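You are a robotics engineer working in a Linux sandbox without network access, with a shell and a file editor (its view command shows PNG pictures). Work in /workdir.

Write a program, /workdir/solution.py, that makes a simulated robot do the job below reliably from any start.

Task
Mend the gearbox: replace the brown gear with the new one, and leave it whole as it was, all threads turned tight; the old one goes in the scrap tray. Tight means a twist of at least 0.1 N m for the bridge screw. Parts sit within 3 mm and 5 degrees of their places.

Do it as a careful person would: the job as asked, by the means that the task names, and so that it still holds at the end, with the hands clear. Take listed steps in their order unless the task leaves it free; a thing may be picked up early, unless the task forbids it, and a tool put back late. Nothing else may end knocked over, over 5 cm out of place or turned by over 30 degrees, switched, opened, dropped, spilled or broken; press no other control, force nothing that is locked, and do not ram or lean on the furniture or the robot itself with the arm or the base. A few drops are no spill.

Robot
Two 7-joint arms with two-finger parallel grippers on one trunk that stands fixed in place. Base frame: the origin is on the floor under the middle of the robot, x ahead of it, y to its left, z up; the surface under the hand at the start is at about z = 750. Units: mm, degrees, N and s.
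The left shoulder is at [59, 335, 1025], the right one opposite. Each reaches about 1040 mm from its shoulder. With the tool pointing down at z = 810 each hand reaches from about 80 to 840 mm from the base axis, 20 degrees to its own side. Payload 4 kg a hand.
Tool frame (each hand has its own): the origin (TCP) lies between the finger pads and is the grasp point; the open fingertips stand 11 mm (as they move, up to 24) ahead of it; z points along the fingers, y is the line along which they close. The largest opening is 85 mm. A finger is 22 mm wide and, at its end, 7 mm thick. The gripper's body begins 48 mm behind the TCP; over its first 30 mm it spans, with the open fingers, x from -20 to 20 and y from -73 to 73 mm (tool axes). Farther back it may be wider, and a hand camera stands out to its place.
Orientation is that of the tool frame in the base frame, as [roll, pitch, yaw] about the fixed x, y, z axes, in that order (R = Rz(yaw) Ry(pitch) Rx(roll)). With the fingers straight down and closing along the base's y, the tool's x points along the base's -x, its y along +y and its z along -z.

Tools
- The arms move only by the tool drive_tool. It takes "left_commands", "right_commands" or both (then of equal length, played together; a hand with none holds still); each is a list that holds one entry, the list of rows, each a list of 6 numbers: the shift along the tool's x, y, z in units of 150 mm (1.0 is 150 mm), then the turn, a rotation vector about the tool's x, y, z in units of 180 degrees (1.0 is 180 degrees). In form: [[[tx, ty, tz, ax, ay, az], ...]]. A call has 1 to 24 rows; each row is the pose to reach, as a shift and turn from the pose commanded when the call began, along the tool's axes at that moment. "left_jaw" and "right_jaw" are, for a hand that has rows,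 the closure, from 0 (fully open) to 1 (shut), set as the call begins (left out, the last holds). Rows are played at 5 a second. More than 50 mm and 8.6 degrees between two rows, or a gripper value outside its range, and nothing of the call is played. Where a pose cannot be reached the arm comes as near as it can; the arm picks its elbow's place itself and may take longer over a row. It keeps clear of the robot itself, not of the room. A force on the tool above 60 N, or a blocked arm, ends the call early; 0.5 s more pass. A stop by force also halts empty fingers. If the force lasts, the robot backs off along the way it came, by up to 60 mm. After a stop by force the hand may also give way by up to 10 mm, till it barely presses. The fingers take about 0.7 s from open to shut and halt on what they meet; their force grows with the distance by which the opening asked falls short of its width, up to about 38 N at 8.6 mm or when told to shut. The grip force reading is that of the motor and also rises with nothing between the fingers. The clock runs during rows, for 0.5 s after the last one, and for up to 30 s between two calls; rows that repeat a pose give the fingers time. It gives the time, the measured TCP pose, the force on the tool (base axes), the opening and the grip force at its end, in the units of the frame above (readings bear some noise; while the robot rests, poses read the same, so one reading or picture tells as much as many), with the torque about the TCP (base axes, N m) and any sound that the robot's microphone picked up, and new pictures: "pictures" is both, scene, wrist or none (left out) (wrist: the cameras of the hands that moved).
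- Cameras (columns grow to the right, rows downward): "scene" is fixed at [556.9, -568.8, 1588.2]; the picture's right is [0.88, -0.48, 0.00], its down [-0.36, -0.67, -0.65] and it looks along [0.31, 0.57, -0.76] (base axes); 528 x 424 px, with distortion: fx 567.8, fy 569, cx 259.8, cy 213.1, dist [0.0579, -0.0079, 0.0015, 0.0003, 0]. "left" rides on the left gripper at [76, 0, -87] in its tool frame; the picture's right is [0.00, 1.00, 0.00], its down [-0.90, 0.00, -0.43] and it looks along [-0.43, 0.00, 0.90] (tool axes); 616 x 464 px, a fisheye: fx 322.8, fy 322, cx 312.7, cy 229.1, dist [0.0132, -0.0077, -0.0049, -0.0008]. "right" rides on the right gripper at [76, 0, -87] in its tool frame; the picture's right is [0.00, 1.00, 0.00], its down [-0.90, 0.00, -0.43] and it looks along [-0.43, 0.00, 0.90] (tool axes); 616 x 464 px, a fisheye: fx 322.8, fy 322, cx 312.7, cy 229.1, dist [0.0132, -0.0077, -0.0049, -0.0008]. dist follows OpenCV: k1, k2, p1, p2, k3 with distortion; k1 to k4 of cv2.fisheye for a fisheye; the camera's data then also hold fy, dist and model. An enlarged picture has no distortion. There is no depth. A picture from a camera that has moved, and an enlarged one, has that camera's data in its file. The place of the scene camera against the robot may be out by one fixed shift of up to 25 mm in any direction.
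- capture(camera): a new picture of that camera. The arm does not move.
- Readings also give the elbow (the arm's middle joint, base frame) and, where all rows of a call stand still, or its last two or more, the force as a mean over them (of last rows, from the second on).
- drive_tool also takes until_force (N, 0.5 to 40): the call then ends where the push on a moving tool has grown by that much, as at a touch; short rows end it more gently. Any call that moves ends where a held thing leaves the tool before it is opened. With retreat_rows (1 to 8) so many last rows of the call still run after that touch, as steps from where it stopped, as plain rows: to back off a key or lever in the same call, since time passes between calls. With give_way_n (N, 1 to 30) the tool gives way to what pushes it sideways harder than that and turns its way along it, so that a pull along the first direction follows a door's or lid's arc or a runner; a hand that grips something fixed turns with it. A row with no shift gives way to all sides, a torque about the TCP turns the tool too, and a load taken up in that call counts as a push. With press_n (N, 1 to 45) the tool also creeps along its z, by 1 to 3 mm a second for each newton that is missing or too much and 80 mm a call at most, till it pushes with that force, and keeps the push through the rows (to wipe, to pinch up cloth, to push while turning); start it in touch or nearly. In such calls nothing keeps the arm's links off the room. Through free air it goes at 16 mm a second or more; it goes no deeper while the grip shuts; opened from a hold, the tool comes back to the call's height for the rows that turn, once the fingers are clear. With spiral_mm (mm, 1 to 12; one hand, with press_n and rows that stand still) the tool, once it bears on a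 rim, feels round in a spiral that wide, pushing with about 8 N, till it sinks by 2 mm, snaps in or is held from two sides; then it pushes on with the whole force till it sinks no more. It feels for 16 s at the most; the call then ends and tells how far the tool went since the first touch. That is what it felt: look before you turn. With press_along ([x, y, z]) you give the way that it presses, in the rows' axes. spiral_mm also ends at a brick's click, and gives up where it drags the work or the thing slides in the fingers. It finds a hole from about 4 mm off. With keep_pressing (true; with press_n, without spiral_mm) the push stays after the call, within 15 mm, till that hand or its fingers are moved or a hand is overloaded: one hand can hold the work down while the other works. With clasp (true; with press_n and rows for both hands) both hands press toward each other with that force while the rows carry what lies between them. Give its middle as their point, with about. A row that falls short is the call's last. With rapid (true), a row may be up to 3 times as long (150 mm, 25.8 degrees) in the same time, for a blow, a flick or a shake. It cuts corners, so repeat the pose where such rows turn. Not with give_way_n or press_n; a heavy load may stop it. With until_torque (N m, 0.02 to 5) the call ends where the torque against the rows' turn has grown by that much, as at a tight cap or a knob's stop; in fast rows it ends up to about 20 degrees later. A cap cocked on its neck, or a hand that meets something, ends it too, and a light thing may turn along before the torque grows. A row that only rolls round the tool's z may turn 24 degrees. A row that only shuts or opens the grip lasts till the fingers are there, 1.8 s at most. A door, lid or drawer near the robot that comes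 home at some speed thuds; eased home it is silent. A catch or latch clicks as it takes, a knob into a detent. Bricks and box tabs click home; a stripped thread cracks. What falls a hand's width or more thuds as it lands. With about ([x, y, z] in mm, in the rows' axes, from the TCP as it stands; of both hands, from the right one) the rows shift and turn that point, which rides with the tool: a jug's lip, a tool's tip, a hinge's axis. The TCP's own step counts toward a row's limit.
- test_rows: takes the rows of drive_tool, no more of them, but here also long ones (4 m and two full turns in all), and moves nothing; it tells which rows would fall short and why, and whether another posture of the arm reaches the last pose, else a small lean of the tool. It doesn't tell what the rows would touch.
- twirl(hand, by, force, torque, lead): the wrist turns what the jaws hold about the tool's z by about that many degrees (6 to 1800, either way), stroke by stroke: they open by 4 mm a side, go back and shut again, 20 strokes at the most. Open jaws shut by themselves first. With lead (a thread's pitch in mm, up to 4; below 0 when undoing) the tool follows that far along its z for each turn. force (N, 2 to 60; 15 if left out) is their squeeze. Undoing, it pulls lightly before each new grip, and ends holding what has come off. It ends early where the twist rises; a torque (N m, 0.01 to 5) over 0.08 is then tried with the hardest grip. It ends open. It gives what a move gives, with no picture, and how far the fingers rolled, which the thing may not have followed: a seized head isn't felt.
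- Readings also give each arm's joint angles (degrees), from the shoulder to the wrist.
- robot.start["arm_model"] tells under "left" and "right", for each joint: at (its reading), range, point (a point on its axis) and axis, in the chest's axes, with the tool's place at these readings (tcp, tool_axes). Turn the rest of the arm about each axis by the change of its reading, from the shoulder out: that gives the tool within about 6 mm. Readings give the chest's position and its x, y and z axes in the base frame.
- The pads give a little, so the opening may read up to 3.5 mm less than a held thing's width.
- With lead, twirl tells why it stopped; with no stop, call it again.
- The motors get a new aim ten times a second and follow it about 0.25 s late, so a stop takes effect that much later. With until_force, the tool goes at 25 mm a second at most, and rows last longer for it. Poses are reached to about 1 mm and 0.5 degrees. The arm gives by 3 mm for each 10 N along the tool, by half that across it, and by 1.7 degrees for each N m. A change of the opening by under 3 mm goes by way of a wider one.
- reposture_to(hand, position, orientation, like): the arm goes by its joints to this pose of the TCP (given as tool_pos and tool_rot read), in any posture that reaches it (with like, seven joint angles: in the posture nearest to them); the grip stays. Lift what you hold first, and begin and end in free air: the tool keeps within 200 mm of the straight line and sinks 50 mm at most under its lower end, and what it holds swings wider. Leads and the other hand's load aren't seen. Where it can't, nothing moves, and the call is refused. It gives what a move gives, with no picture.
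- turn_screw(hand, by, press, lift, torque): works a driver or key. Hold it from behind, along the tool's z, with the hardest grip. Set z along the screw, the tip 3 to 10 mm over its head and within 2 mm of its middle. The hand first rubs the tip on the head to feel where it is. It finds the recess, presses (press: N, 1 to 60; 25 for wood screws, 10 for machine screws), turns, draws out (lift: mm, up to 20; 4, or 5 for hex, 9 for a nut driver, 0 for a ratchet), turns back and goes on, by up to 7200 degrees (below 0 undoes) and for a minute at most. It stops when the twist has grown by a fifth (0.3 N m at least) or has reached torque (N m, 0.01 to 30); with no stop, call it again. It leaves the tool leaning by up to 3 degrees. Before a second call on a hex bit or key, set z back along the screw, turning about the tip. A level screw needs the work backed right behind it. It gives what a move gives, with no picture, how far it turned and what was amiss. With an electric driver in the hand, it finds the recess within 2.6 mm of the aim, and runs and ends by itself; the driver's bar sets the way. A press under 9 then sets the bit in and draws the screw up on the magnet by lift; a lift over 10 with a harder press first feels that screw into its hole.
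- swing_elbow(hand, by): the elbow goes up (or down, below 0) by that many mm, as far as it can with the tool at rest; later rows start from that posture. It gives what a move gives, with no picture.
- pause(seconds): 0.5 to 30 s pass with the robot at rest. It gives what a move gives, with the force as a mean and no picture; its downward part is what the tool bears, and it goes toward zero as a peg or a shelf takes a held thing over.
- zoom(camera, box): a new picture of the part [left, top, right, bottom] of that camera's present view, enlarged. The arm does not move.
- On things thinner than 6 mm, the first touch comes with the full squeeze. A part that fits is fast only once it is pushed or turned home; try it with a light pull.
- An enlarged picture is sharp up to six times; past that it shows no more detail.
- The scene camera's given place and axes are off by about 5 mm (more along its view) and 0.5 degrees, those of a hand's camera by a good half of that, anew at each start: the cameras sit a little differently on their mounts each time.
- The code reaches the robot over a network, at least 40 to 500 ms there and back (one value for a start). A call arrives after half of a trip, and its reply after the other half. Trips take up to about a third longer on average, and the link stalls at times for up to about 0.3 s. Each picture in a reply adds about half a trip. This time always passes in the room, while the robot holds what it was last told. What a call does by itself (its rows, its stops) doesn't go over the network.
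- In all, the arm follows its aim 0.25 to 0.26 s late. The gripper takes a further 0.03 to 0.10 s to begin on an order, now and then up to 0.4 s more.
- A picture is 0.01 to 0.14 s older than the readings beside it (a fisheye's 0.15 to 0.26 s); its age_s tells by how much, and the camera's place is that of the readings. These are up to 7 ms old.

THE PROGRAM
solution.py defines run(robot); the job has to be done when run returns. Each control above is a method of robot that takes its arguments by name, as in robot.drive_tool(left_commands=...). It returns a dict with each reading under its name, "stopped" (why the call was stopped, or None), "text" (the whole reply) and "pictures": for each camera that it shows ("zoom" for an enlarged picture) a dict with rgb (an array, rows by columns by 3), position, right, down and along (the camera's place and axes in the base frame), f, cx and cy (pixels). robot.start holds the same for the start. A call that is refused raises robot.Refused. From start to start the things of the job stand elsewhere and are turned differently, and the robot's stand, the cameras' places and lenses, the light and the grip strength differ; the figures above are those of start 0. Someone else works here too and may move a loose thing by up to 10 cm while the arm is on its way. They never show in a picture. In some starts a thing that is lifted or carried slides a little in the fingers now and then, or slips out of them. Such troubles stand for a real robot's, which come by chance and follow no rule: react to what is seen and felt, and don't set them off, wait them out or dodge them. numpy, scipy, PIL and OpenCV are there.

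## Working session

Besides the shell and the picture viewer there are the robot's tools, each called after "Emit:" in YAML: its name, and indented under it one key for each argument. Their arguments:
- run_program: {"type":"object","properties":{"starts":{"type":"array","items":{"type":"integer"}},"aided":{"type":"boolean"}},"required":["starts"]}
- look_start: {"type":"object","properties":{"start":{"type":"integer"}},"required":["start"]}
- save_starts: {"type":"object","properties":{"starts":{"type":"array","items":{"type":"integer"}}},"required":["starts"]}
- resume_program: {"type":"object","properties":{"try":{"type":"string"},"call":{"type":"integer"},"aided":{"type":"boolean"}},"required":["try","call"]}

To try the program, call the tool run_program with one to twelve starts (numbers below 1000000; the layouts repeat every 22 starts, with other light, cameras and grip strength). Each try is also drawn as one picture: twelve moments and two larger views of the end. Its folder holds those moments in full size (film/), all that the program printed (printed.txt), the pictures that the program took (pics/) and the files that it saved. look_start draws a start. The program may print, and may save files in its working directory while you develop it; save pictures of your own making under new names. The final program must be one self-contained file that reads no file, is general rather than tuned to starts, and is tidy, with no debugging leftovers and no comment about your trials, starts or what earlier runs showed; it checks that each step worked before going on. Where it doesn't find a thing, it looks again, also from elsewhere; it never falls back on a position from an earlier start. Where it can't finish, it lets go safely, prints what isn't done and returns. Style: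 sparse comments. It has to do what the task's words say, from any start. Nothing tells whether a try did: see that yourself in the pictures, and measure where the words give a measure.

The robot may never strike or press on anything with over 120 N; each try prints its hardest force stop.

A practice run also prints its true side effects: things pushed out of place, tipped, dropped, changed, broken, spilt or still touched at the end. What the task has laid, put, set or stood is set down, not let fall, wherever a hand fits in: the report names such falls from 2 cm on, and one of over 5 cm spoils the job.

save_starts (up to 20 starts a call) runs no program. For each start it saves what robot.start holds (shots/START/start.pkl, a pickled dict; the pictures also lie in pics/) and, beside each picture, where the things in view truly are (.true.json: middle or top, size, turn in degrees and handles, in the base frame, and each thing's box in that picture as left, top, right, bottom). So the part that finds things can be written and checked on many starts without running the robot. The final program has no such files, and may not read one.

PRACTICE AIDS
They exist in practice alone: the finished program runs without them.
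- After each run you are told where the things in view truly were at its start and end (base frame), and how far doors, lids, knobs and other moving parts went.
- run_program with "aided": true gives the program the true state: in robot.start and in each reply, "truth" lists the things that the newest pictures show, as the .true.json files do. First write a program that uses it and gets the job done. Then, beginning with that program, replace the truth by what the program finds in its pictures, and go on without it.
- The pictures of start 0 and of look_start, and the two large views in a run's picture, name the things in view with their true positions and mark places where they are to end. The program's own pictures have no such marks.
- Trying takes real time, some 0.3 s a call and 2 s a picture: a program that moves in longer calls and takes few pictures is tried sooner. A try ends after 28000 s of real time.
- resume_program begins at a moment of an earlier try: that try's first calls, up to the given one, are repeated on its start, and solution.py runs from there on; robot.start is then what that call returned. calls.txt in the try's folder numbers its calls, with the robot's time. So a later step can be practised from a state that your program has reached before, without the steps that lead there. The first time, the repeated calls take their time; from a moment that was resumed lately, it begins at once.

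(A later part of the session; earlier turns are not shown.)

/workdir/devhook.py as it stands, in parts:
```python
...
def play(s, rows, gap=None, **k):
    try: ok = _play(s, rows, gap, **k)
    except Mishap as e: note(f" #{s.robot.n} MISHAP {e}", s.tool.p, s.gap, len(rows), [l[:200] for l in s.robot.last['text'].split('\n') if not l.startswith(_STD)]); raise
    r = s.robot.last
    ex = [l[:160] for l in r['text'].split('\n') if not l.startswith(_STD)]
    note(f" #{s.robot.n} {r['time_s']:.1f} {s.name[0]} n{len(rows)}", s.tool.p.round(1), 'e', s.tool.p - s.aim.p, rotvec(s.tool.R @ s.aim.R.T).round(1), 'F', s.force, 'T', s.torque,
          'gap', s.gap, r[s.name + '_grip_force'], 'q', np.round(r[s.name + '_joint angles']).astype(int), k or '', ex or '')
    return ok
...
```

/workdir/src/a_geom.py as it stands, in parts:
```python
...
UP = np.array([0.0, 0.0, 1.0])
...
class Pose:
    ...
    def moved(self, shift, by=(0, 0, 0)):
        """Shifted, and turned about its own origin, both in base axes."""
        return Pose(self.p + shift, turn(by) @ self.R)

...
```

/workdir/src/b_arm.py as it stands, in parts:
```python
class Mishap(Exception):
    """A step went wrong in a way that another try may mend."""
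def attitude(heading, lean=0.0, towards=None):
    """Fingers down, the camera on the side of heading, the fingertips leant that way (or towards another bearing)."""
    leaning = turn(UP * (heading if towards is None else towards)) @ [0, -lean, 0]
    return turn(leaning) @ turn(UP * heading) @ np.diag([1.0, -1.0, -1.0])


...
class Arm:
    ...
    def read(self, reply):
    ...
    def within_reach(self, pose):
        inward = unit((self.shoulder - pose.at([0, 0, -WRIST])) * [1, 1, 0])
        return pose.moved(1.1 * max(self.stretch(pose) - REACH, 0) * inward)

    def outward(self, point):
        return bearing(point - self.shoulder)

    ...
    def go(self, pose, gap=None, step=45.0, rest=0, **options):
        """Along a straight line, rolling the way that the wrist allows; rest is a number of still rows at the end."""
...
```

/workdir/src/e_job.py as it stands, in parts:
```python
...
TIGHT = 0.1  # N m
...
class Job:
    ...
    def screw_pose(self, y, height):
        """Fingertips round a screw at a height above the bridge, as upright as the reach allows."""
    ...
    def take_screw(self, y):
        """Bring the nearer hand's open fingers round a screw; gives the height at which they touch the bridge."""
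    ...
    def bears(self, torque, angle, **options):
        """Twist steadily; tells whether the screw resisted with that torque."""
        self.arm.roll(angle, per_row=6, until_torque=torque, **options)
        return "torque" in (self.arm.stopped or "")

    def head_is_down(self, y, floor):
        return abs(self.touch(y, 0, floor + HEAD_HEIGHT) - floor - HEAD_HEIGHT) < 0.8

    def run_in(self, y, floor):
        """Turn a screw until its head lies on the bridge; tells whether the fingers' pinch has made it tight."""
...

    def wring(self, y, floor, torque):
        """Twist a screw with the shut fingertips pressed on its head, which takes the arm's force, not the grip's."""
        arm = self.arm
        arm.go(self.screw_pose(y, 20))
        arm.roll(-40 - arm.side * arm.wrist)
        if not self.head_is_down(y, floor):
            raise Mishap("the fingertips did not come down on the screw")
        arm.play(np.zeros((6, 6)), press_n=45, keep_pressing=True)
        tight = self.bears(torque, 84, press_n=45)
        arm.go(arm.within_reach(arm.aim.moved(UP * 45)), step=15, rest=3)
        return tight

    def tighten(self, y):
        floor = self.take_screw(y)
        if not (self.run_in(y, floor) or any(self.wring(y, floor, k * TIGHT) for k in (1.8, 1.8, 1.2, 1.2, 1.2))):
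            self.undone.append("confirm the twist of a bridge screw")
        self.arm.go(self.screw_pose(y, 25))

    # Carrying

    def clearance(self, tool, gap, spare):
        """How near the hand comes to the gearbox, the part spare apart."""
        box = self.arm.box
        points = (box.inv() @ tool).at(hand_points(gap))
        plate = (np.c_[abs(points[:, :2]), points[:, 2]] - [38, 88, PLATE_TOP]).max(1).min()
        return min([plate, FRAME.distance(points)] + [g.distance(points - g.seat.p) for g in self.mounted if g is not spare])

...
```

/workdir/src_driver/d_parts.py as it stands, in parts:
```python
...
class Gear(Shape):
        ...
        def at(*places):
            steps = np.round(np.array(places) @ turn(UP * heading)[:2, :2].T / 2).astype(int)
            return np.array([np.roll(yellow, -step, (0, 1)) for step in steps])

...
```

```bash
cd /workdir && cat src/c_vision.py src/d_parts.py && cat devhook.py part.sh tight.py dev.py
```

```text
class View:
    """A picture with its camera; mount is the camera's error (shift, turn) in its own axes."""

    def __init__(self, picture, told, mount, tool=None, gap=85.0):
        self.data, self.told, self.mount, self.tool, self.gap = picture, told, mount, tool, gap
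        self.rgb = cv2.GaussianBlur(np.asarray(picture["rgb"], np.float32), (0, 0), 0.8)

    @staticmethod
    def pose_of(picture):
        return Pose(picture["position"], np.array([picture["right"], picture["down"], picture["along"]]).T)

    def camera(self, mount=None):
        mount = self.mount if mount is None else mount
        return self.told @ Pose(mount[:3], turn(mount[3:]))

    def project(self, points, mount=None):
        d = self.data
        c = self.camera(mount).inv().at(points)
        if d.get("model") == "fisheye":
            r = np.hypot(c[..., 0], c[..., 1]) + 1e-9
            t = np.minimum(np.arctan2(r, c[..., 2]), 1.5)
            scale = t * np.polyval(np.r_[np.array(d["dist"])[::-1], 1], t * t) / r
        else:
            scale = 1 / np.maximum(c[..., 2], 1e-3)
            if d.get("model") == "radial":
                r2 = np.minimum((c[..., 0] ** 2 + c[..., 1] ** 2) * scale ** 2, 1.5)
                scale = scale * (1 + d["dist"][0] * r2 + d["dist"][1] * r2 ** 2)
        return c[..., :2] * scale[..., None] * [d["f"], d.get("fy", d["f"])] + [d["cx"], d["cy"]]

    def sample(self, pixels):
        u = pixels.astype(np.float32)
        return cv2.remap(self.rgb, u[..., 0], u[..., 1], cv2.INTER_LINEAR, borderMode=cv2.BORDER_REPLICATE)

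    def shows(self, points):
        """Which points lie within the picture and clear of the hand's own fingers."""
        u = self.project(points)
        h, w = self.rgb.shape[:2]
        ok = (u[..., 0] > 4) & (u[..., 0] < w - 5) & (u[..., 1] > 4) & (u[..., 1] < h - 5)
        if self.tool is not None:
            back = self.tool.inv()
            eye, p = back.at(self.camera().p), back.at(points)
            for low, high in hand_boxes(self.gap):
                a, b = (low - eye) / (p - eye + 1e-9), (high - eye) / (p - eye + 1e-9)
                enter, leave = np.minimum(a, b).max(-1), np.maximum(a, b).min(-1)
                ok &= ~((enter < leave) & (enter < 1) & (leave > 0))
        return ok

    def plan(self, plane, half, step):
        """The picture laid on a plane's x-y square: points, colours and what is really seen."""
        axis = np.arange(-half, half + step / 2, step)
        points = plane.at(np.stack(np.meshgrid(axis, axis, [0.0], indexing="ij"), -1)[:, :, 0])
        return points, self.sample(self.project(points)), self.shows(points)


def tip_reach(gap):
    """How far the fingertips stand ahead of the TCP."""
    return float(np.sqrt(57.15 ** 2 - (gap / 2 - 4.9) ** 2) - 33.0)


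def hand_boxes(gap):
    g, end = gap / 2, tip_reach(gap)
    boxes = [((-40, -75, -140), (22, 75, -55))]
    for s in (1, -1):
        for x, y0, y1, z0, z1 in ((12, -0.7, 8.5, -39, 0.7), (9, 5, 15, -39, -3), (15, 1, 27, -70, -30)):
            ys = sorted((s * (g + y0), s * (g + y1)))
            boxes.append(((-x, ys[0], end + z0), (x, ys[1], end + z1)))
    return [(np.array(a, float), np.array(b, float)) for a, b in boxes]


def hand_points(gap):
    grids = [np.meshgrid(*(np.linspace(a, b, 6) for a, b in zip(low, high))) for low, high in hand_boxes(gap)]
    return np.concatenate([np.stack(g, -1).reshape(-1, 3) for g in grids])


def stations_along(corners, step):
    """Evenly spaced places on a closed polygon, as the index of a side and the share of the way along it."""
    length = np.linalg.norm(np.roll(corners, -1, 0) - corners, axis=1)
    ends = np.cumsum(length)
    count = int(round(ends[-1] / step))
    s = (np.arange(count) + 0.5) * ends[-1] / count
    i = np.searchsorted(ends, s)
    return i, (1 - (ends[i] - s) / length[i])[:, None]


class Rim:
    """Points on a closed level edge of a part, with their outward normals.

    tint weighs the colours so that the inside is the brighter side; without it any step in colour counts.
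    Where the wall under the edge faces the camera, the edge is taken depth lower, or left out if depth is None.
    """

    def __init__(self, corners, z, step, tint=None, depth=0.0, hole=False):
        corners = np.c_[corners, np.full(len(corners), float(z))]
        i, share = stations_along(corners, step)
        side = (np.roll(corners, -1, 0) - corners)[i]
        self.points, self.tangents = corners[i] + share * side, unit(side)
        self.normals = np.cross(self.tangents, UP) * (-1 if hole else 1)
        self.tint, self.depth = tint, depth

    def seen_from(self, eye):
        facing = ((eye - self.points) * self.normals).sum(1) > 0
        if self.depth is None:
            return self.points[~facing], self.normals[~facing], self.tangents[~facing]
        return self.points - np.outer(facing * self.depth, UP), self.normals, self.tangents


def circle(radius, x=0.0, y=0.0):
    t = np.linspace(0, 2 * np.pi, 72, endpoint=False)
    return np.c_[x + radius * np.cos(t), y + radius * np.sin(t)]


def rounded(wide, long, radius):
    t = np.radians(np.linspace(0, 90, 9))
    return np.vstack([np.c_[sx * (wide / 2 - radius) + radius * np.cos(t + k * np.pi / 2),
                            sy * (long / 2 - radius) + radius * np.sin(t + k * np.pi / 2)]
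                      for k, (sx, sy) in enumerate(((1, 1), (-1, 1), (-1, -1), (1, -1)))])


def cog(teeth, flank, phase=0.0):
    """A gear's outline from (radius, half width) pairs, root to tip."""
    r, w = np.array(flank, float).T
    t = np.arcsin(w / r)
    t = (np.r_[-t, t[::-1]] + np.radians(phase) + 2 * np.pi / teeth * np.arange(teeth)[:, None]).ravel()
    r = np.tile(np.r_[r, r[::-1]], teeth)
    return np.c_[r * np.cos(t), r * np.sin(t)]


class Shape:
    """Rims, and the upright cylinders (x, y, radius, bottom, top) that may hide them."""

    def __init__(self, rims, cylinders=()):
        self.rims, self.cylinders = list(rims), list(cylinders)

    def hides(self, points, eye):
        out = np.zeros(len(points), bool)
        ray = eye - points
        for x, y, radius, bottom, top in self.cylinders:
            lo, hi = np.sort([np.clip((z - points[:, 2]) / (ray[:, 2] + 1e-9), 0, 1) for z in (bottom, top)], axis=0)
            off = points[:, :2] - [x, y]
            t = np.clip(-(off * ray[:, :2]).sum(1) / ((ray[:, :2] ** 2).sum(1) + 1e-9), lo, hi)
            own = (np.linalg.norm(off, axis=1) < radius) & (points[:, 2] > bottom - 0.1)
            crossed = (np.linalg.norm(off + t[:, None] * ray[:, :2], axis=1) < radius) & (lo < hi)
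            out |= crossed & (points[:, 2] < top - 0.5) & ~own
        return out

    def distance(self, points):
        return min(np.maximum(np.hypot(points[:, 0] - x, points[:, 1] - y) - radius, points[:, 2] - top).min()
                   for x, y, radius, _, top in self.cylinders)


def find_edges(view, shape, pose, reach, mount=None, others=()):
    """For each visible rim point: the point, the normal in the picture (mm per pixel), the edge's pixel, a weight."""
    camera = view.camera(mount).p
    eye = pose.inv().at(camera)
    found = [(np.zeros((0, 3)), np.zeros((0, 2)), np.zeros((0, 2)), np.zeros(0))]
    for rim in shape.rims:
        local, normals, tangents = rim.seen_from(eye)
        ok = view.shows(pose.at(local)) & ~shape.hides(local, eye)
        for other, place in others:
            ok &= ~other.hides((place.inv() @ pose).at(local), place.inv().at(camera))
        if not ok.any():
            continue
        local, normals, tangents = local[ok], normals[ok], tangents[ok]
        u = view.project(pose.at(local), mount)
        tangent = view.project(pose.at(local + 0.1 * tangents), mount) - u
        n = unit(np.c_[tangent[:, 1], -tangent[:, 0]])
        n *= np.sign(((view.project(pose.at(local + 0.1 * normals), mount) - u) * n).sum(1))[:, None]
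        per_mm = view.data["f"] / np.linalg.norm(local - eye, axis=1).mean()
        span = max(reach * per_mm, 2.0)
        s = np.arange(-np.ceil(span) - 1.5, np.ceil(span) + 2, 0.5)
        profile = view.sample(u[:, None] + s[None, :, None] * n[:, None])
        step, s = profile[:, :-4] - profile[:, 4:], s[2:-2]
        edge = np.linalg.norm(step, axis=2) / 1.7 if rim.tint is None else np.maximum(step @ rim.tint, 0)
        peak = (edge[:, 1:-1] >= edge[:, :-2]) & (edge[:, 1:-1] > edge[:, 2:])
        merit = peak * np.sqrt(edge[:, 1:-1]) * np.exp(-(s[1:-1] / span) ** 2)
        k, i = merit.argmax(1) + 1, np.arange(len(u))
        a, b, c = edge[i, k - 1], edge[i, k], edge[i, k + 1]
        offset = s[k] + 0.25 * np.clip((a - c) / np.minimum(a - 2 * b + c, -1e-9), -1, 1)
        found.append((local, n / per_mm, u + offset[:, None] * n, (merit.max(1) > 0) * b ** 2 / (b ** 2 + 5.0 ** 2)))
    return tuple(np.concatenate(part) for part in zip(*found))


def fit(views, shape, pose, slack, reaches=(2.5, 1.8, 1.2, 0.8, 0.6, 0.5, 0.4), mount_slack=None, others=()):
    """Draw a part's rims onto the edges in the pictures; gives its pose, the share of rim found, and the mount.

    slack is how far (mm, degrees; the part's own axes) each of the pose's six numbers is likely to be out.
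    """
    sigma = np.r_[slack, np.zeros(6) if mount_slack is None else mount_slack].astype(float)
    free = np.flatnonzero(sigma)
    x = np.zeros(12)

    def state(x):
        return pose @ Pose(x[:3], turn(x[3:6])), x[6:] + views[0].mount if mount_slack is not None else None

    def misfit(x):
        here, mount = state(x)
        return np.concatenate([((v.project(here.at(e[0]), mount) - e[2]) * e[1]).sum(1) for v, e in zip(views, edges)])

    for reach in reaches:
        edges = [find_edges(v, shape, state(x)[0], reach, state(x)[1], others) for v in views]
        weight = np.concatenate([e[3] for e in edges])
        if len(weight) < 12:
            return pose, 0.0, None
        r = misfit(x)
        J = np.stack([(misfit(x + 0.02 * np.eye(12)[i]) - r) / 0.02 for i in free], 1)
        dx = np.zeros(len(free))
        for _ in range(6):
            w = weight / (1 + ((r + J @ dx) / (0.4 * reach)) ** 2) / max(reach, 0.5) ** 2
            dx = np.linalg.solve(J.T @ (J * w[:, None]) + np.diag(sigma[free] ** -2),
                                 -J.T @ (w * r) - x[free] / sigma[free] ** 2)
        x[free] += dx
    share = float((weight * np.exp(-(misfit(x) / 0.35) ** 2)).mean())
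    return state(x)[0], share, state(x)[1]
# The gearbox's own frame: origin in the middle of the bridge's top, y along the bridge towards the motor.
SCREWS = (72.0, -72.0)
MOTOR_SHAFT, MIDDLE_AXLE, OUTPUT_AXLE = 44.0, 4.0, -34.0
PLATE_TOP, AXLE_TOP, BOARD_TOP = -39.0, -1.0, -91.0
PINION_FLANK = ((9.5, 1.3), (11.3, 1.5), (12.3, 1.2), (13.5, 0.55))
WHEEL_FLANK = np.array(((-2.28, 1.87), (-1.0, 1.71), (0.0, 1.36), (1.66, 0.55)))
RED, BRIGHT = np.array([1.0, -1.0, 0.0]), np.array([0.3, 0.3, 0.4])

BRIDGE = Shape(
    [Rim(rounded(21.9, 162.0, 6.3), -0.1, 2, RED, 5.2)]
    + [Rim(circle(3.2, 0, y), 0, 1, RED, hole=True) for y in (MIDDLE_AXLE, OUTPUT_AXLE)],
    [(0, y, 6.5, 0, 10) for y in SCREWS] + [(0, y, 8.5, 0, 12) for y in (21, 30, 39)]
    + [(0, y, 12.5, -6, 0) for y in range(-70, 71, 5)])
BRIDGE.name, BRIDGE.width = "bridge", 22.0
PLATE = Rim(rounded(71.7, 171.7, 5.0), PLATE_TOP - 0.2, 2, np.array([1.0, 0.0, 0.0]), None)
WHEELS = [(0, MIDDLE_AXLE, 30, -37, -29), (0, OUTPUT_AXLE, 28, -27, -19)]
GEARBOX = Shape(BRIDGE.rims + [PLATE], BRIDGE.cylinders + WHEELS)
FRAME = Shape(
    [PLATE] + [Rim(circle(3.0, 0, y), -6, 1, -RED + BRIGHT, hole=True) for y in SCREWS],
    [(0, y, 6.5, PLATE_TOP, -6) for y in SCREWS] + [(0, MOTOR_SHAFT, 14, PLATE_TOP, -28)]
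    + [(0, y, 3.5, PLATE_TOP, AXLE_TOP) for y in (MIDDLE_AXLE, OUTPUT_AXLE)])


def redness(colours):
    return (colours[..., 0] - colours[..., 1]) / (colours[..., 0] + colours[..., 1] + 10)


def blueness(colours):
    return (colours[..., 2] - colours[..., 0]) / (colours[..., 2] + colours[..., 0] + 10)


def paleness(colours):
    return np.log(np.minimum(colours[..., 0], 1.5 * colours[..., 2]) + 10)


def brownness(colours):
    return -2 * abs(redness(colours) - 0.24) - 0.5 * np.log(colours[..., 0] + 10)


class Gear(Shape):
    """A spur gear of module 2; the origin lies at the foot of its bore, with a tooth on the x axis."""

    def __init__(self, name, teeth, tint, likeness, hub, height, pinion, seat):
        self.name, self.teeth, self.tint, self.height, self.pinion = name, teeth, np.array(tint), height, pinion
        self.radius, self.face, self.likeness = teeth + 1.5, 8.0, likeness
        self.width, self.seat = 26.8 if pinion else 2 * hub, Pose(seat)
        self.wheel = Rim(cog(teeth, WHEEL_FLANK + [teeth, 0]), self.face, 1.2, self.tint, None)
        self.top = [Rim(circle(hub - 0.1), height, 0.6), Rim(circle(3.45), height, 0.5, hole=True)]
        cylinders = [(0, 0, self.radius + 0.5, 0, self.face), (0, 0, hub, self.face, height)]
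        if pinion:
            cylinders.append((0, 0, 13.6, self.face, pinion))
        super().__init__([self.wheel] + self.top, cylinders)
        self.plain = Shape(self.rims, cylinders)
        if pinion:
            self.rims.append(Rim(cog(12, PINION_FLANK), pinion, 0.9, None, None))

    def grip(self, heading, lean):
        """The tool's pose in the gear's frame, with the fingertips' low corner just above the wheel."""
        R, back = attitude(heading, lean), lean / 8
        height = self.face + 1.5 + (11 - back) * np.sin(np.radians(lean))
        return Pose(UP * height - R @ [-back, 0, tip_reach(self.width)], R)


NEW = Gear("new gear", 28, BRIGHT, paleness, 7.0, 30.0, 20.0, (0, MIDDLE_AXLE, -37))
OLD = Gear("brown gear", 28, RED, brownness, 7.0, 30.0, 20.0, (0, MIDDLE_AXLE, -37))
BLUE = Gear("blue gear", 26, (-1.0, 0.0, 1.0), blueness, 10.0, 20.0, None, (0, OUTPUT_AXLE, -27))


def tooth_rings(view, plane, half, teeth, tint):
    """How much each point of a plane looks like the middle of a ring of teeth; the angle is teeth times their phase."""
    points, colours, seen = view.plan(plane, half + teeth + 2, 1.0)
    image = (colours @ tint).astype(np.float32)
    image = np.clip(image - cv2.GaussianBlur(image, (0, 0), 2.0), -20, 20) * seen
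    axis = np.arange(-teeth - 2, teeth + 3)
    z = axis[:, None] + 1j * axis
    ring = np.clip(2 - abs(abs(z) - teeth + 0.4), 0, 1)
    wave = ring * np.exp(1j * teeth * np.angle(z))

    def over(picture, kernel):
        return cv2.filter2D(picture, -1, kernel.astype(np.float32))[teeth + 2:-teeth - 2, teeth + 2:-teeth - 2]

    answer = over(image, wave.real) + 1j * over(image, wave.imag)
    return points[teeth + 2:-teeth - 2, teeth + 2:-teeth - 2], answer / np.sqrt(over(image ** 2 + 4, ring) * ring.sum())


def best_ring(view, plane, half, teeth, tint):
    points, score = tooth_rings(view, plane, half, teeth, tint)
    i = np.unravel_index(abs(score).argmax(), score.shape)
    return abs(score[i]), Pose(points[i], plane.R @ turn(UP * np.degrees(np.angle(score[i])) / teeth))


def tilts(most, step=7.0):
    """Turns that spread an axis evenly over a cone."""
    return [np.zeros(3)] + [k * step * np.array([np.cos(t), np.sin(t), 0]) for k in range(1, int(most / step) + 1)
                            for t in np.arange(6 * k) * np.pi / (3 * k)]


def locate_gear(views, gear, guess, half=6.0, most=0.0, slack=(3, 3, 3, 4, 4, 4), others=()):
    """A gear's pose and the share of its rims found, from a guess up to half (mm) and most (degrees) off."""
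    face = Pose(UP * gear.face)
    starts = [best_ring(views[0], (guess @ face).moved(0, by), half, gear.teeth, gear.tint) for by in tilts(most)]
    top = max(score for score, _ in starts)
    fits = [fit(views, gear.plain, ring @ face.inv(), slack, (2.0, 1.4, 1.0, 0.6), others=others)[:2]
            for score, ring in starts if score > 0.6 * top]
    pose, share = max(fits, key=lambda f: f[1], default=(guess, 0.0))
    if gear.pinion:
        phase = (pose.inv() @ best_ring(views[0], pose @ Pose(UP * gear.pinion), 0, 12, BRIGHT)[1]).yaw
        pose = pose @ Pose.level((0, 0, 0), min(np.arange(-3, 4) * 360 / 28, key=lambda a: abs(wrap(a - phase, 30))))
    return fit(views, gear, pose, slack, (0.8, 0.6, 0.5, 0.4), others=others)[:2]


def red_oblongs(view, plane, half, widths, lengths):
    """The poses, with y along them, of red patches on a plane whose size lies within these bounds."""
    points, colours, seen = view.plan(plane, half, 1.0)
    mask = cv2.morphologyEx(((redness(colours) > 0.42) & seen).astype(np.uint8), cv2.MORPH_OPEN, np.ones((3, 3)))
    count, labels = cv2.connectedComponents(mask)
    found = []
    for label in range(1, count):
        middle, size, angle = cv2.minAreaRect(points[labels == label][:, :2].astype(np.float32))
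        if widths[0] < min(size) < widths[1] and lengths[0] < max(size) < lengths[1]:
            found.append(Pose.level((*middle, plane.p[2]), angle + 90 * (size[0] > size[1])))
    return found


def bare_board(view, plane, half):
    """A plane's points, which of them show the blue-green board, and which are seen at all."""
    points, colours, seen = view.plan(plane, half, 1.0)
    hue = blueness(colours)
    bare = abs(hue - np.percentile(hue[seen], 80)) < 0.11
    return points, cv2.morphologyEx(bare.astype(np.uint8), cv2.MORPH_CLOSE, np.ones((5, 5))) > 0, seen


def find_rests(view, plane, half):
    """The middle between the two bars that the bridge is laid on."""
    points, bare, seen = bare_board(view, plane, half)
    x, y = np.abs(np.mgrid[-23:24, -61:62])
    bars = (x <= 15) & (abs(y - 50) <= 3)
    around = (x <= 23) & (abs(y - 50) <= 11) & ~((x <= 18) & (abs(y - 50) <= 6))
    match = np.minimum(*(cv2.filter2D((where & seen).astype(np.float32), -1, (kernel / kernel.sum()).astype(np.float32),
                                      borderType=cv2.BORDER_CONSTANT) for where, kernel in ((~bare, bars), (bare, around))))
    return points[match > match.max() - 0.03].mean(0) if match.max() > 0.65 else None


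def gear_candidates(view, plane, half, gear):
    """Where a gear may lie, the likeliest place first."""
    points, rings = tooth_rings(view, plane, half, gear.teeth, gear.tint)
    _, colours, seen = view.plan(plane, half, 1.0)
    likeness = gear.likeness(colours).astype(np.float32)
    r = np.hypot(*np.mgrid[-40:41, -40:41])
    inner, outer = ((abs(r - at) < 3).astype(np.float32) for at in (gear.teeth - 7, gear.teeth + 7))
    inside, outside = (cv2.filter2D(likeness, -1, k / k.sum()) for k in (inner, outer))
    spread = np.sqrt(np.maximum(cv2.filter2D(likeness ** 2, -1, inner / inner.sum()) - inside ** 2, 0))
    score = (np.clip(inside - outside - spread, -0.3, 0.4) + cv2.dilate(abs(rings), np.ones((3, 3)))) * seen
    places = []
    while len(places) < 3 and score.max() > 0.33:
        places.append(points[np.unravel_index(score.argmax(), score.shape)])
        score[np.linalg.norm(points - places[-1], axis=2) < 30] = 0
    return places


import pickle as _pk, time as _tm
np.set_printoptions(precision=2, suppress=True, linewidth=220)
_STD = ('time_s', 'left_', 'right_', 'chest', 'right joints allow', 'left joints allow')
_LOG = []
_OUT = open('log.txt', 'w')
def note(*a): print(*a, file=_OUT, flush=True)
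class Spy:
    def __init__(s, robot):
        s.r = robot; s.start = robot.start; s.Refused = robot.Refused; s.n = 0; s.last = robot.start; s.truth = {}
        s.keep(robot.start)
    def keep(s, r):
        for t in r.get('truth') or []: s.truth[t['name']] = t
    def __getattr__(s, k):
        def call(**a):
            r = getattr(s.r, k)(**a); s.n += 1; s.keep(r)
            if 'time_s' in r: s.last = r
            s.fresh = r
            if k == 'reposture_to': note(f' #{s.n} reposture', a['hand'], r[a['hand'] + '_tool_pos'], r[a['hand'] + '_joint angles'], [l[:200] for l in r['text'].split('\n') if not l.startswith(_STD)])
            return r
        return call
_play, _view = Arm.play, Arm.view
def play(s, rows, gap=None, **k):
    try: ok = _play(s, rows, gap, **k)
    except Mishap as e: note(f" #{s.robot.n} MISHAP {e}", s.tool.p, s.gap, len(rows), [l[:200] for l in s.robot.last['text'].split('\n') if not l.startswith(_STD)]); raise
    r = s.robot.last
    ex = [l[:160] for l in r['text'].split('\n') if not l.startswith(_STD)]
    note(f" #{s.robot.n} {r['time_s']:.1f} {s.name[0]} n{len(rows)}", s.tool.p.round(1), 'e', s.tool.p - s.aim.p, rotvec(s.tool.R @ s.aim.R.T).round(1), 'F', s.force, 'T', s.torque,
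          'gap', s.gap, r[s.name + '_grip_force'], 'q', np.round(r[s.name + '_joint angles']).astype(int), k or '', ex or '')
    return ok
def view(s, picture):
    v = _view(s, picture)
    if picture is not s.lens:
        note(f" #{s.robot.n} picture {len(_LOG)} {s.name}")
        v.index = len(_LOG)
        _LOG.append(dict(pic=picture, p=s.tool.p, R=s.tool.R, hand=s.name, gap=s.gap, truth=s.robot.fresh.get('truth'), tag='', mount=s.mount.copy(), told=(v.told.p, v.told.R), tool=(v.tool.p, v.tool.R)))
        _pk.dump(_LOG[-1], open(f'pic{v.index:03d}.pkl', 'wb'))
    return v
Arm.play, Arm.view = play, view
def show(p): return f"{p.p} yaw {p.yaw:.2f} tilt {swing(p.R[:,2])[:2]}"
def _trace(name, fmt):
    f = globals()[name]
    def g(*a, **k):
        r = f(*a, **k); note('   ', name, fmt(a, r)); return r
    globals()[name] = g
_fit = fit
def fit(views, shape, pose, *a, **k):
    r = _fit(views, shape, pose, *a, **k)
    for n in ('BRIDGE', 'FRAME', 'GEARBOX'):
        if shape is globals()[n]: note('    fit', n, show(r[0]), 'moved', r[0].p - pose.p, round(r[1], 2), '' if r[2] is None else r[2], 'in tool', (views[0].tool.inv() @ r[0]).p)
    return r
_trace('locate_gear', lambda a, r: f"{a[1].name} {show(r[0])} {r[1]:.2f} in tool {(a[0][0].tool.inv() @ r[0]).p}")
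_trace('gear_candidates', lambda a, r: r)
_trace('find_rests', lambda a, r: r)
_NAMES = {'NEW': NEW, 'OLD': OLD, 'BLUE': BLUE, 'BRIDGE': BRIDGE}
def _state(job):
    n = {v: k for k, v in _NAMES.items()}; P = lambda p: None if p is None else (p.p.tolist(), p.R.tolist())
    return dict(box=P(job.box), places={n[k]: P(v) for k, v in job.places.items()}, mounted=[n[g] for g in job.mounted], arm=job.arm.name,
                arms={a.name: (P(a.box), a.mount.tolist(), P(a.aim), {k: np.asarray(v).tolist() for k, v in a.lens.items() if k != 'rgb'}, P(a.camera), a.shoulder.tolist(), np.array(a.offsets).tolist()) for a in (job.left, job.right)})
_steps = Job.steps
RESUME = None
def steps(job):
    out = []
    for i, (name, f) in enumerate(_steps(job)):
        def g(i=i, name=name, f=f):
            r = job.left.robot
            note(f'STEP {i} {name} after call {r.n}'); open(f'state{i}.txt', 'w').write(repr((i, r.n, _state(job))))
            t = r.last['time_s']; f(); print(f"{i}: {r.last['time_s'] - t:.0f}s", end='; ')
        out.append((name, g))
    if RESUME:
        i, n, s = RESUME; P = lambda p: None if p is None else Pose(*p)
        job.box = P(s['box']); job.places = {_NAMES[k]: P(v) for k, v in s['places'].items()}; job.mounted = {_NAMES[k] for k in s['mounted']}; job.arm = getattr(job, s['arm'])
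        for a in (job.left, job.right):
            b, m, aim, lens, cam, sh, offs = s['arms'][a.name]; a.box = P(b); a.mount[:] = m; a.aim = P(aim); a.camera = P(cam); a.shoulder = np.array(sh); a.offsets = list(np.array(offs))
        job.left.robot.n = n; out = out[i:]
    return out
Job.steps = steps
_run = run
def run(robot):
    spy = Spy(robot)
    if RESUME:
        spy.start = dict(robot.start); arms = RESUME[2]['arms']
        spy.start['pictures'] = {k: dict(v[3], rgb=np.zeros((464, 616, 3), np.uint8)) for k, v in arms.items()}
        spy.start['arm_model'] = {k: {'point': np.zeros((7, 3))} for k in arms}
    try:
        _run(spy)
    except Exception as e:
        import traceback; note(traceback.format_exc()); print('ERR', repr(e))
#!/bin/bash
# part.sh run_start step [from] [count]
awk -v s="^STEP $2 " '$0~s{f=1} f&&/^STEP/&&$0!~s{exit} f' runs/$1/log.txt | sed -E 's/ +/ /g; s/ q \[[^]]*\]//; s/ T \[[^]]*\]//' | cut -c1-210 | tail -n +${3:-1} | head -${4:-30}
import re,sys,glob
for d in sorted(glob.glob(f'runs/{sys.argv[1]}_*')):
    t=open(d+'/log.txt').read(); line=[]
    for st in ('STEP 9','STEP 10'):
        if st+' ' not in t: continue
        part=t.split(st+' ')[1].split('STEP')[0]
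        out=[];g=[]
        for l in part.split('\n'):
            m=re.search(r' ([lr]) n(\d+) \[(.*?)\] e .* gap (\S+) (\S+) q \[(.*?)\] (.*)',l)
            if not m: continue
            th=re.search(r"until_torque': ([\d.]+)",l)
            if th:
                k=round(float(th.group(1)),2)
                stop='T' if 'torque grew' in l else 'L' if 'left the tool' in l else 'B' if 'blocked' in l else '?' if 'stopped' in l else '-'
                row=re.search(r'in row (\d+)',l)
                out.append(('' if k==0.3 else (' W' if 'press_n' in l else ' P')+str(k)[1:])+stop+(row.group(1) if row else '')); h=m.group(1)
                if k==0.3: g.append(float(m.group(5)))
        if g: line.append(f"{h} {sorted(g)[len(g)//2]:.0f}N "+''.join(out))
    print(d[9:],' | '.join(line))
import pickle,glob,os
for f in sorted(glob.glob('/workdir/src/[a-d]*.py')): exec(open(f).read())
np.set_printoptions(precision=2,suppress=True,linewidth=200)
def load(run,mounts=None):
    L=pickle.load(open(glob.glob(f'/workdir/runs/{run:03d}_*/log.pkl')[0],'rb'))
    mounts=mounts or {'left':np.zeros(6),'right':np.zeros(6)}
    V=[]
    for l in L:
        v=View(l['pic'],mounts[l['hand']],Pose(l['p'],l['R']),l['gap']); v.tag=l.get('tag'); v.truth=l.get('truth'); V.append(v)
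    return V
def draw(v,shape,pose,k=2,edges=True):
    im=cv2.resize(v.rgb[:,:,::-1].astype(np.uint8),None,fx=k,fy=k,interpolation=cv2.INTER_CUBIC)
    e=find_edges(v,shape,pose,0.5)
    for u,w in zip(v.project(pose.at(e[0])),e[3]): cv2.circle(im,tuple(np.round(((u+.5)*k-.5)*8).astype(int)),8,(0,255,0) if w>0.3 else (255,0,255),-1,cv2.LINE_AA,3)
    return im
def grid(ims,out,cols=3):
    h=max(i.shape[0] for i in ims); w=max(i.shape[1] for i in ims)
    ims=[np.pad(i,((0,h-i.shape[0]),(0,w-i.shape[1]),(0,0))) for i in ims]
    while len(ims)%cols: ims.append(ims[0]*0)
    cv2.imwrite('/workdir/v/'+out+'.png',np.vstack([np.hstack(ims[i:i+cols]) for i in range(0,len(ims),cols)]))
def show(p): return f"{p.p} yaw {p.yaw:.2f} tilt {p.tilt:.2f} {swing(p.R[:,2])[:2]}"

def pics(name,own=False):
    mounts={'left':np.zeros(6),'right':np.zeros(6)}; V=[]
    for f in sorted(glob.glob(glob.glob(f'/workdir/runs/{name}')[0]+'/pic[0-9]*.pkl')):
        l=pickle.load(open(f,'rb')); v=View(l['pic'],Pose(*l['told']) if 'told' in l else Pose(Pose(l['p'],l['R']).at(CAMERA),View.pose_of(l['pic']).R),l['mount'] if own else mounts[l['hand']],Pose(*l.get('tool',(l['p'],l['R']))),l['gap']); v.hand=l['hand']
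        v.truth={t['name']:t for t in l['truth'] or []}; V.append(v)
    return V
def bgr(v): return v.rgb[:,:,::-1].astype(np.uint8)
```

```bash
cd /workdir && cat x11.py | cut -c1-200 | tail -40; ls runs | tail -8; ls src_driver; grep -n "def " src_driver/e_job.py | head -60
```

```text
import os, re
_N = int(re.findall(r'start(\d+)', os.getcwd() + ' start0')[0])
_VAR = {7: (0.4, 0, 4), 29: (0.4, 6, 4), 51: (0, 0, 4), 73: (0.4, 0, 12)}
def _exp(job):
    gain, gap, speed = _VAR.get(_N, (0.4, 0, 4))
    job.find_gearbox()
    for y in SCREWS:
        floor = job.take_screw(y); arm = job.arm; r = arm.robot
        job.leave_screw(y); arm.jaw(gap)
        head = arm.box.at([0, y, floor + HEAD_HEIGHT]); out = arm.outward(head)
        def yaw(tag):
            arm.jaw(60)
            rep = r.capture(camera=arm.name); note('YAW', gain, gap, speed, tag, [(t['centre'][:2], t['yaw']) for t in rep.get('truth') or [] if 'bridge screw' in t['name'] and abs(t['centre'][1] - he
        for torque in (0.2, 0.17, 0.14, 0.12):
            arm.go(arm.within_reach(Pose(head + UP * 45, attitude(out + 2.5 * speed + 8)))); pose = job.screw_pose(y, floor + HEAD_HEIGHT)
            arm.go(pose.moved(UP * 12), rest=1); arm.settle(pose.moved(UP * 3))
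            arm.go(pose.moved(UP * -4), step=0.8, until_force=3)
            p0 = arm.tool.p; Fs = []
            arm.play(np.zeros((6, 6)), press_n=45, keep_pressing=True); Fs.append(arm.force)
            for k in range(3 * (gain > 0)):
                side = gain * (arm.tool.R.T @ arm.force) * [1, 1, 0]
                if np.linalg.norm(side) < 1: break
                arm.play(np.tile(np.r_[side, 0, 0, 0], (4, 1)), press_n=45, keep_pressing=True); Fs.append(arm.force)
            arm.roll(speed * 10, per_row=speed, until_torque=torque, press_n=45)
            m = re.search(r'row (\d+)', arm.stopped or '')
            res = f"{torque} {(arm.stopped or '-').split(': ')[-1][:14]} {m.group(1) if m else ''} F {np.round(Fs).astype(int).tolist()} end {arm.force.round()} Tz {arm.torque[2]} walk {(arm.tool.p - 
            arm.go(arm.within_reach(arm.aim.moved(UP * 45)), step=15, rest=3)
            yaw(res)
        arm.shift(UP * 30)
    arm.park()
Job.steps = lambda job: [('exp', lambda: _exp(job))]
Job.recover = lambda job: 1 / 0
032_start120
032_start121
033_start7
033_start73
034_start29
034_start51
034_start7
034_start73
a_geom.py
b_arm.py
c_vision.py
d_parts.py
e_job.py
8:    def __init__(self, robot):
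15:    def steps(self):
30:    def use(self, arm):
37:    def find_gearbox(self):
50:    def survey(self, arm):
63:    def track(self, view, shape, others=()):
72:    def inspect(self, shape):
78:    def seated(self, view, gear):
85:    def find_gear(self, gear):
102:    def board_view(self):
107:    def free_spot(self, radius):
118:    def screw_pose(self, y, height):
129:    def touch(self, y, gap, expected):
137:    def take_screw(self, y):
149:    def wind_back(self, way, y, height):
155:    def leave_screw(self, y):
160:    def on_head(self):
163:    def undo(self, y):
173:    def lifts_freely(self):
179:    def head_height(self, y, floor):
185:    def tighten(self, y):
207:    def clearance(self, tool, gap, spare):
214:    def easiest(self, options, tool_of, part):
218:        def cost(option):
226:    def pick_gear(self, gear, pose, bound_for):
257:    def symmetry(gear):
260:    def set_down(self, part, place, held):
272:    def lay_gear(self, gear, point, held):
276:    def thread_on(self, tool, above, twists=()):
294:    def remove_blue(self):
299:    def find_tray(self):
309:    def scrap_old(self):
318:    def meshing_yaw(self, gear):
330:    def install(self, gear, arm):
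336:        def tool(yaw):
362:    def pick_bridge(self, pose, bound_for):
385:    def remove_bridge(self):
394:    def replace_bridge(self):
416:    def find_driver(self):
428:    def pick_driver(self):
445:    def over_screw(self, y, heading):
463:    def recover(self):
475:def run(robot):
```

View /workdir/start0/pics/000_scene.png

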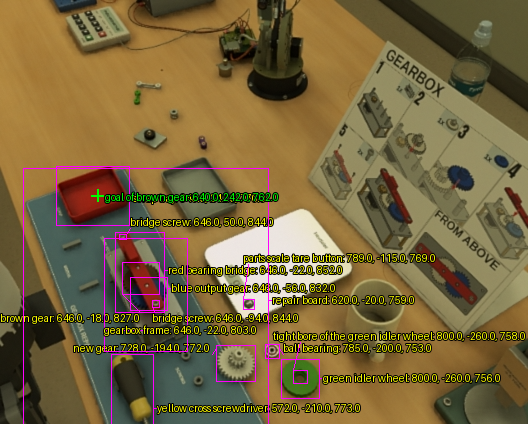

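```bash
cd /workdir && cp -r src src_034 && python - <<'P'
import re
f='src/e_job.py'; s=open(f).read()
old=s[s.index('    def wring(self'):s.index('    # Carrying')]
new='''    def wring(self, y, floor, torque):
        """Twist a screw with the shut fingertips pressed on its head, which takes the arm's force, not the grip's."""
        arm = self.arm
        head = arm.box.at([0, y, 0])
        arm.go(arm.within_reach(Pose(head + UP * 50, attitude(arm.outward(head) + 22))))
        if not self.head_is_down(y, floor):
            raise Mishap("the fingertips did not come down on the screw")
        arm.play(np.zeros((6, 6)), press_n=45, keep_pressing=True)
        tight = self.bears(torque, 54, press_n=45)
        arm.go(arm.within_reach(arm.aim.moved(UP * 45)), step=15, rest=3)
        return tight

    def tighten(self, y):
        floor = self.take_screw(y)
        if not self.run_in(y, floor):
            for _ in range(3):
                self.wring(y, floor, 3 * TIGHT)
            if not any(self.wring(y, floor, 1.2 * TIGHT) for _ in range(3)):
                self.undone.append("confirm the twist of a bridge screw")
        self.arm.go(self.screw_pose(y, 25))

'''
s=s.replace(old,new); open(f,'w').write(s)
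P
./build.sh devhook.py; sed -n 414,462p src_driver/e_job.py; grep -n -i "driver" src_driver/d_parts.py
```

```text
    # The screwdriver

    def find_driver(self):
        arm = self.arm
        stations = [self.box.at([x, y, BOARD_TOP]) for x, y in ((-70, -170), (-50, 30), (60, -200), (100, 0), (0, 200))]
        for station in stations:
            view = arm.look(station, 170, 280, self.box.yaw, 25)
            fits = [fit([view], DRIVER, guess, (6, 6, 5, 2, 2, 6), COARSE)[:2]
                    for guess in driver_guesses(view, Pose(np.r_[station[:2], TABLE + 22]), 200)]
            pose, share = max(fits, key=lambda f: f[1])
            if share > 0.25:
                return pose, view
        raise Mishap("the screwdriver is not in sight")

    def pick_driver(self):
        heads = [self.box.at([0, y, 0]) for y in SCREWS]
        arm = self.use(min((self.left, self.right), key=lambda a: max(abs(np.linalg.norm((h - a.shoulder)[:2]) - 680) for h in heads)))
        pose, view = self.find_driver()
        arm.travel((pose @ DRIVER_GRIP).moved(UP * 60), 85, rest=2)
        close = arm.zoom(pose.p, 110)
        again, share, _ = fit([close], DRIVER, pose, (4, 4, 2, 1, 1, 3), COARSE)
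        if share < 0.3:
            raise Mishap("the screwdriver has moved")
        pose = fit([view, close], DRIVER, again, (2, 2, 4, 1, 1, 1), FINE)[0]
        self.places.setdefault(DRIVER, pose)
        arm.go((pose @ DRIVER_GRIP).moved(UP * 30), DRIVER.width + 14)
        arm.go(pose @ DRIVER_GRIP, step=3, until_force=5)
        arm.close_on(DRIVER)
        arm.held = arm.tool.inv() @ pose
        arm.shift(UP * 30, step=8)

    def over_screw(self, y, heading):
        """Measure the bit against the bare board, then the head; gives the driver's pose with its tip on the head."""
        arm = self.arm
        head = arm.box.at([0, y, 4])
        arm.carry(Pose.level(arm.box.at([-85, y, 30 - TIP]), heading), rest=2)
        view = arm.zoom((arm.tool @ arm.held).at(UP * (TIP + 35)), 40)
        pose, share, _ = fit([view], BIT, view.tool @ arm.held, (0.7, 0.7, 0.3, 3, 3, 0), COARSE)
        if share < 0.3:
            raise Mishap("the screwdriver's tip is not seen")
        arm.held = view.tool.inv() @ pose
        arm.carry(Pose.level(head + UP * (25 - TIP), heading), rest=2)
        view = arm.zoom(head, 40)
        pose, share, _ = fit([view], HEAD, arm.box @ Pose((0, y, 0)), (2, 2, 0, 0, 0, 0), (4, 3) + FINE,
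                             others=[(DRIVER, view.tool @ arm.held)])
        if share < 0.3:
            raise Mishap("the screw's head is not seen")
        return Pose.level(pose.at(UP * (4 - TIP)), heading)

69:# The screwdriver's frame: origin in its yellow collar, where it is held, z towards the cap, x down as it lies.
74:DRIVER = Shape(BIT.rims + [Outline(((-15, 9.5), (-13, 12.1), (-7, 13.6), (9, 12.8)), YELLOW),
76:DRIVER.name, DRIVER.width = "screwdriver", 27.2
77:DRIVER_GRIP = Pose(UP * -1 - 13.5 * attitude(0, 74)[:, 2], attitude(0, 74))
172:def driver_guesses(view, plane, half):
173:    """How the screwdriver may lie: two yellow spots with its dark handle between them."""
```

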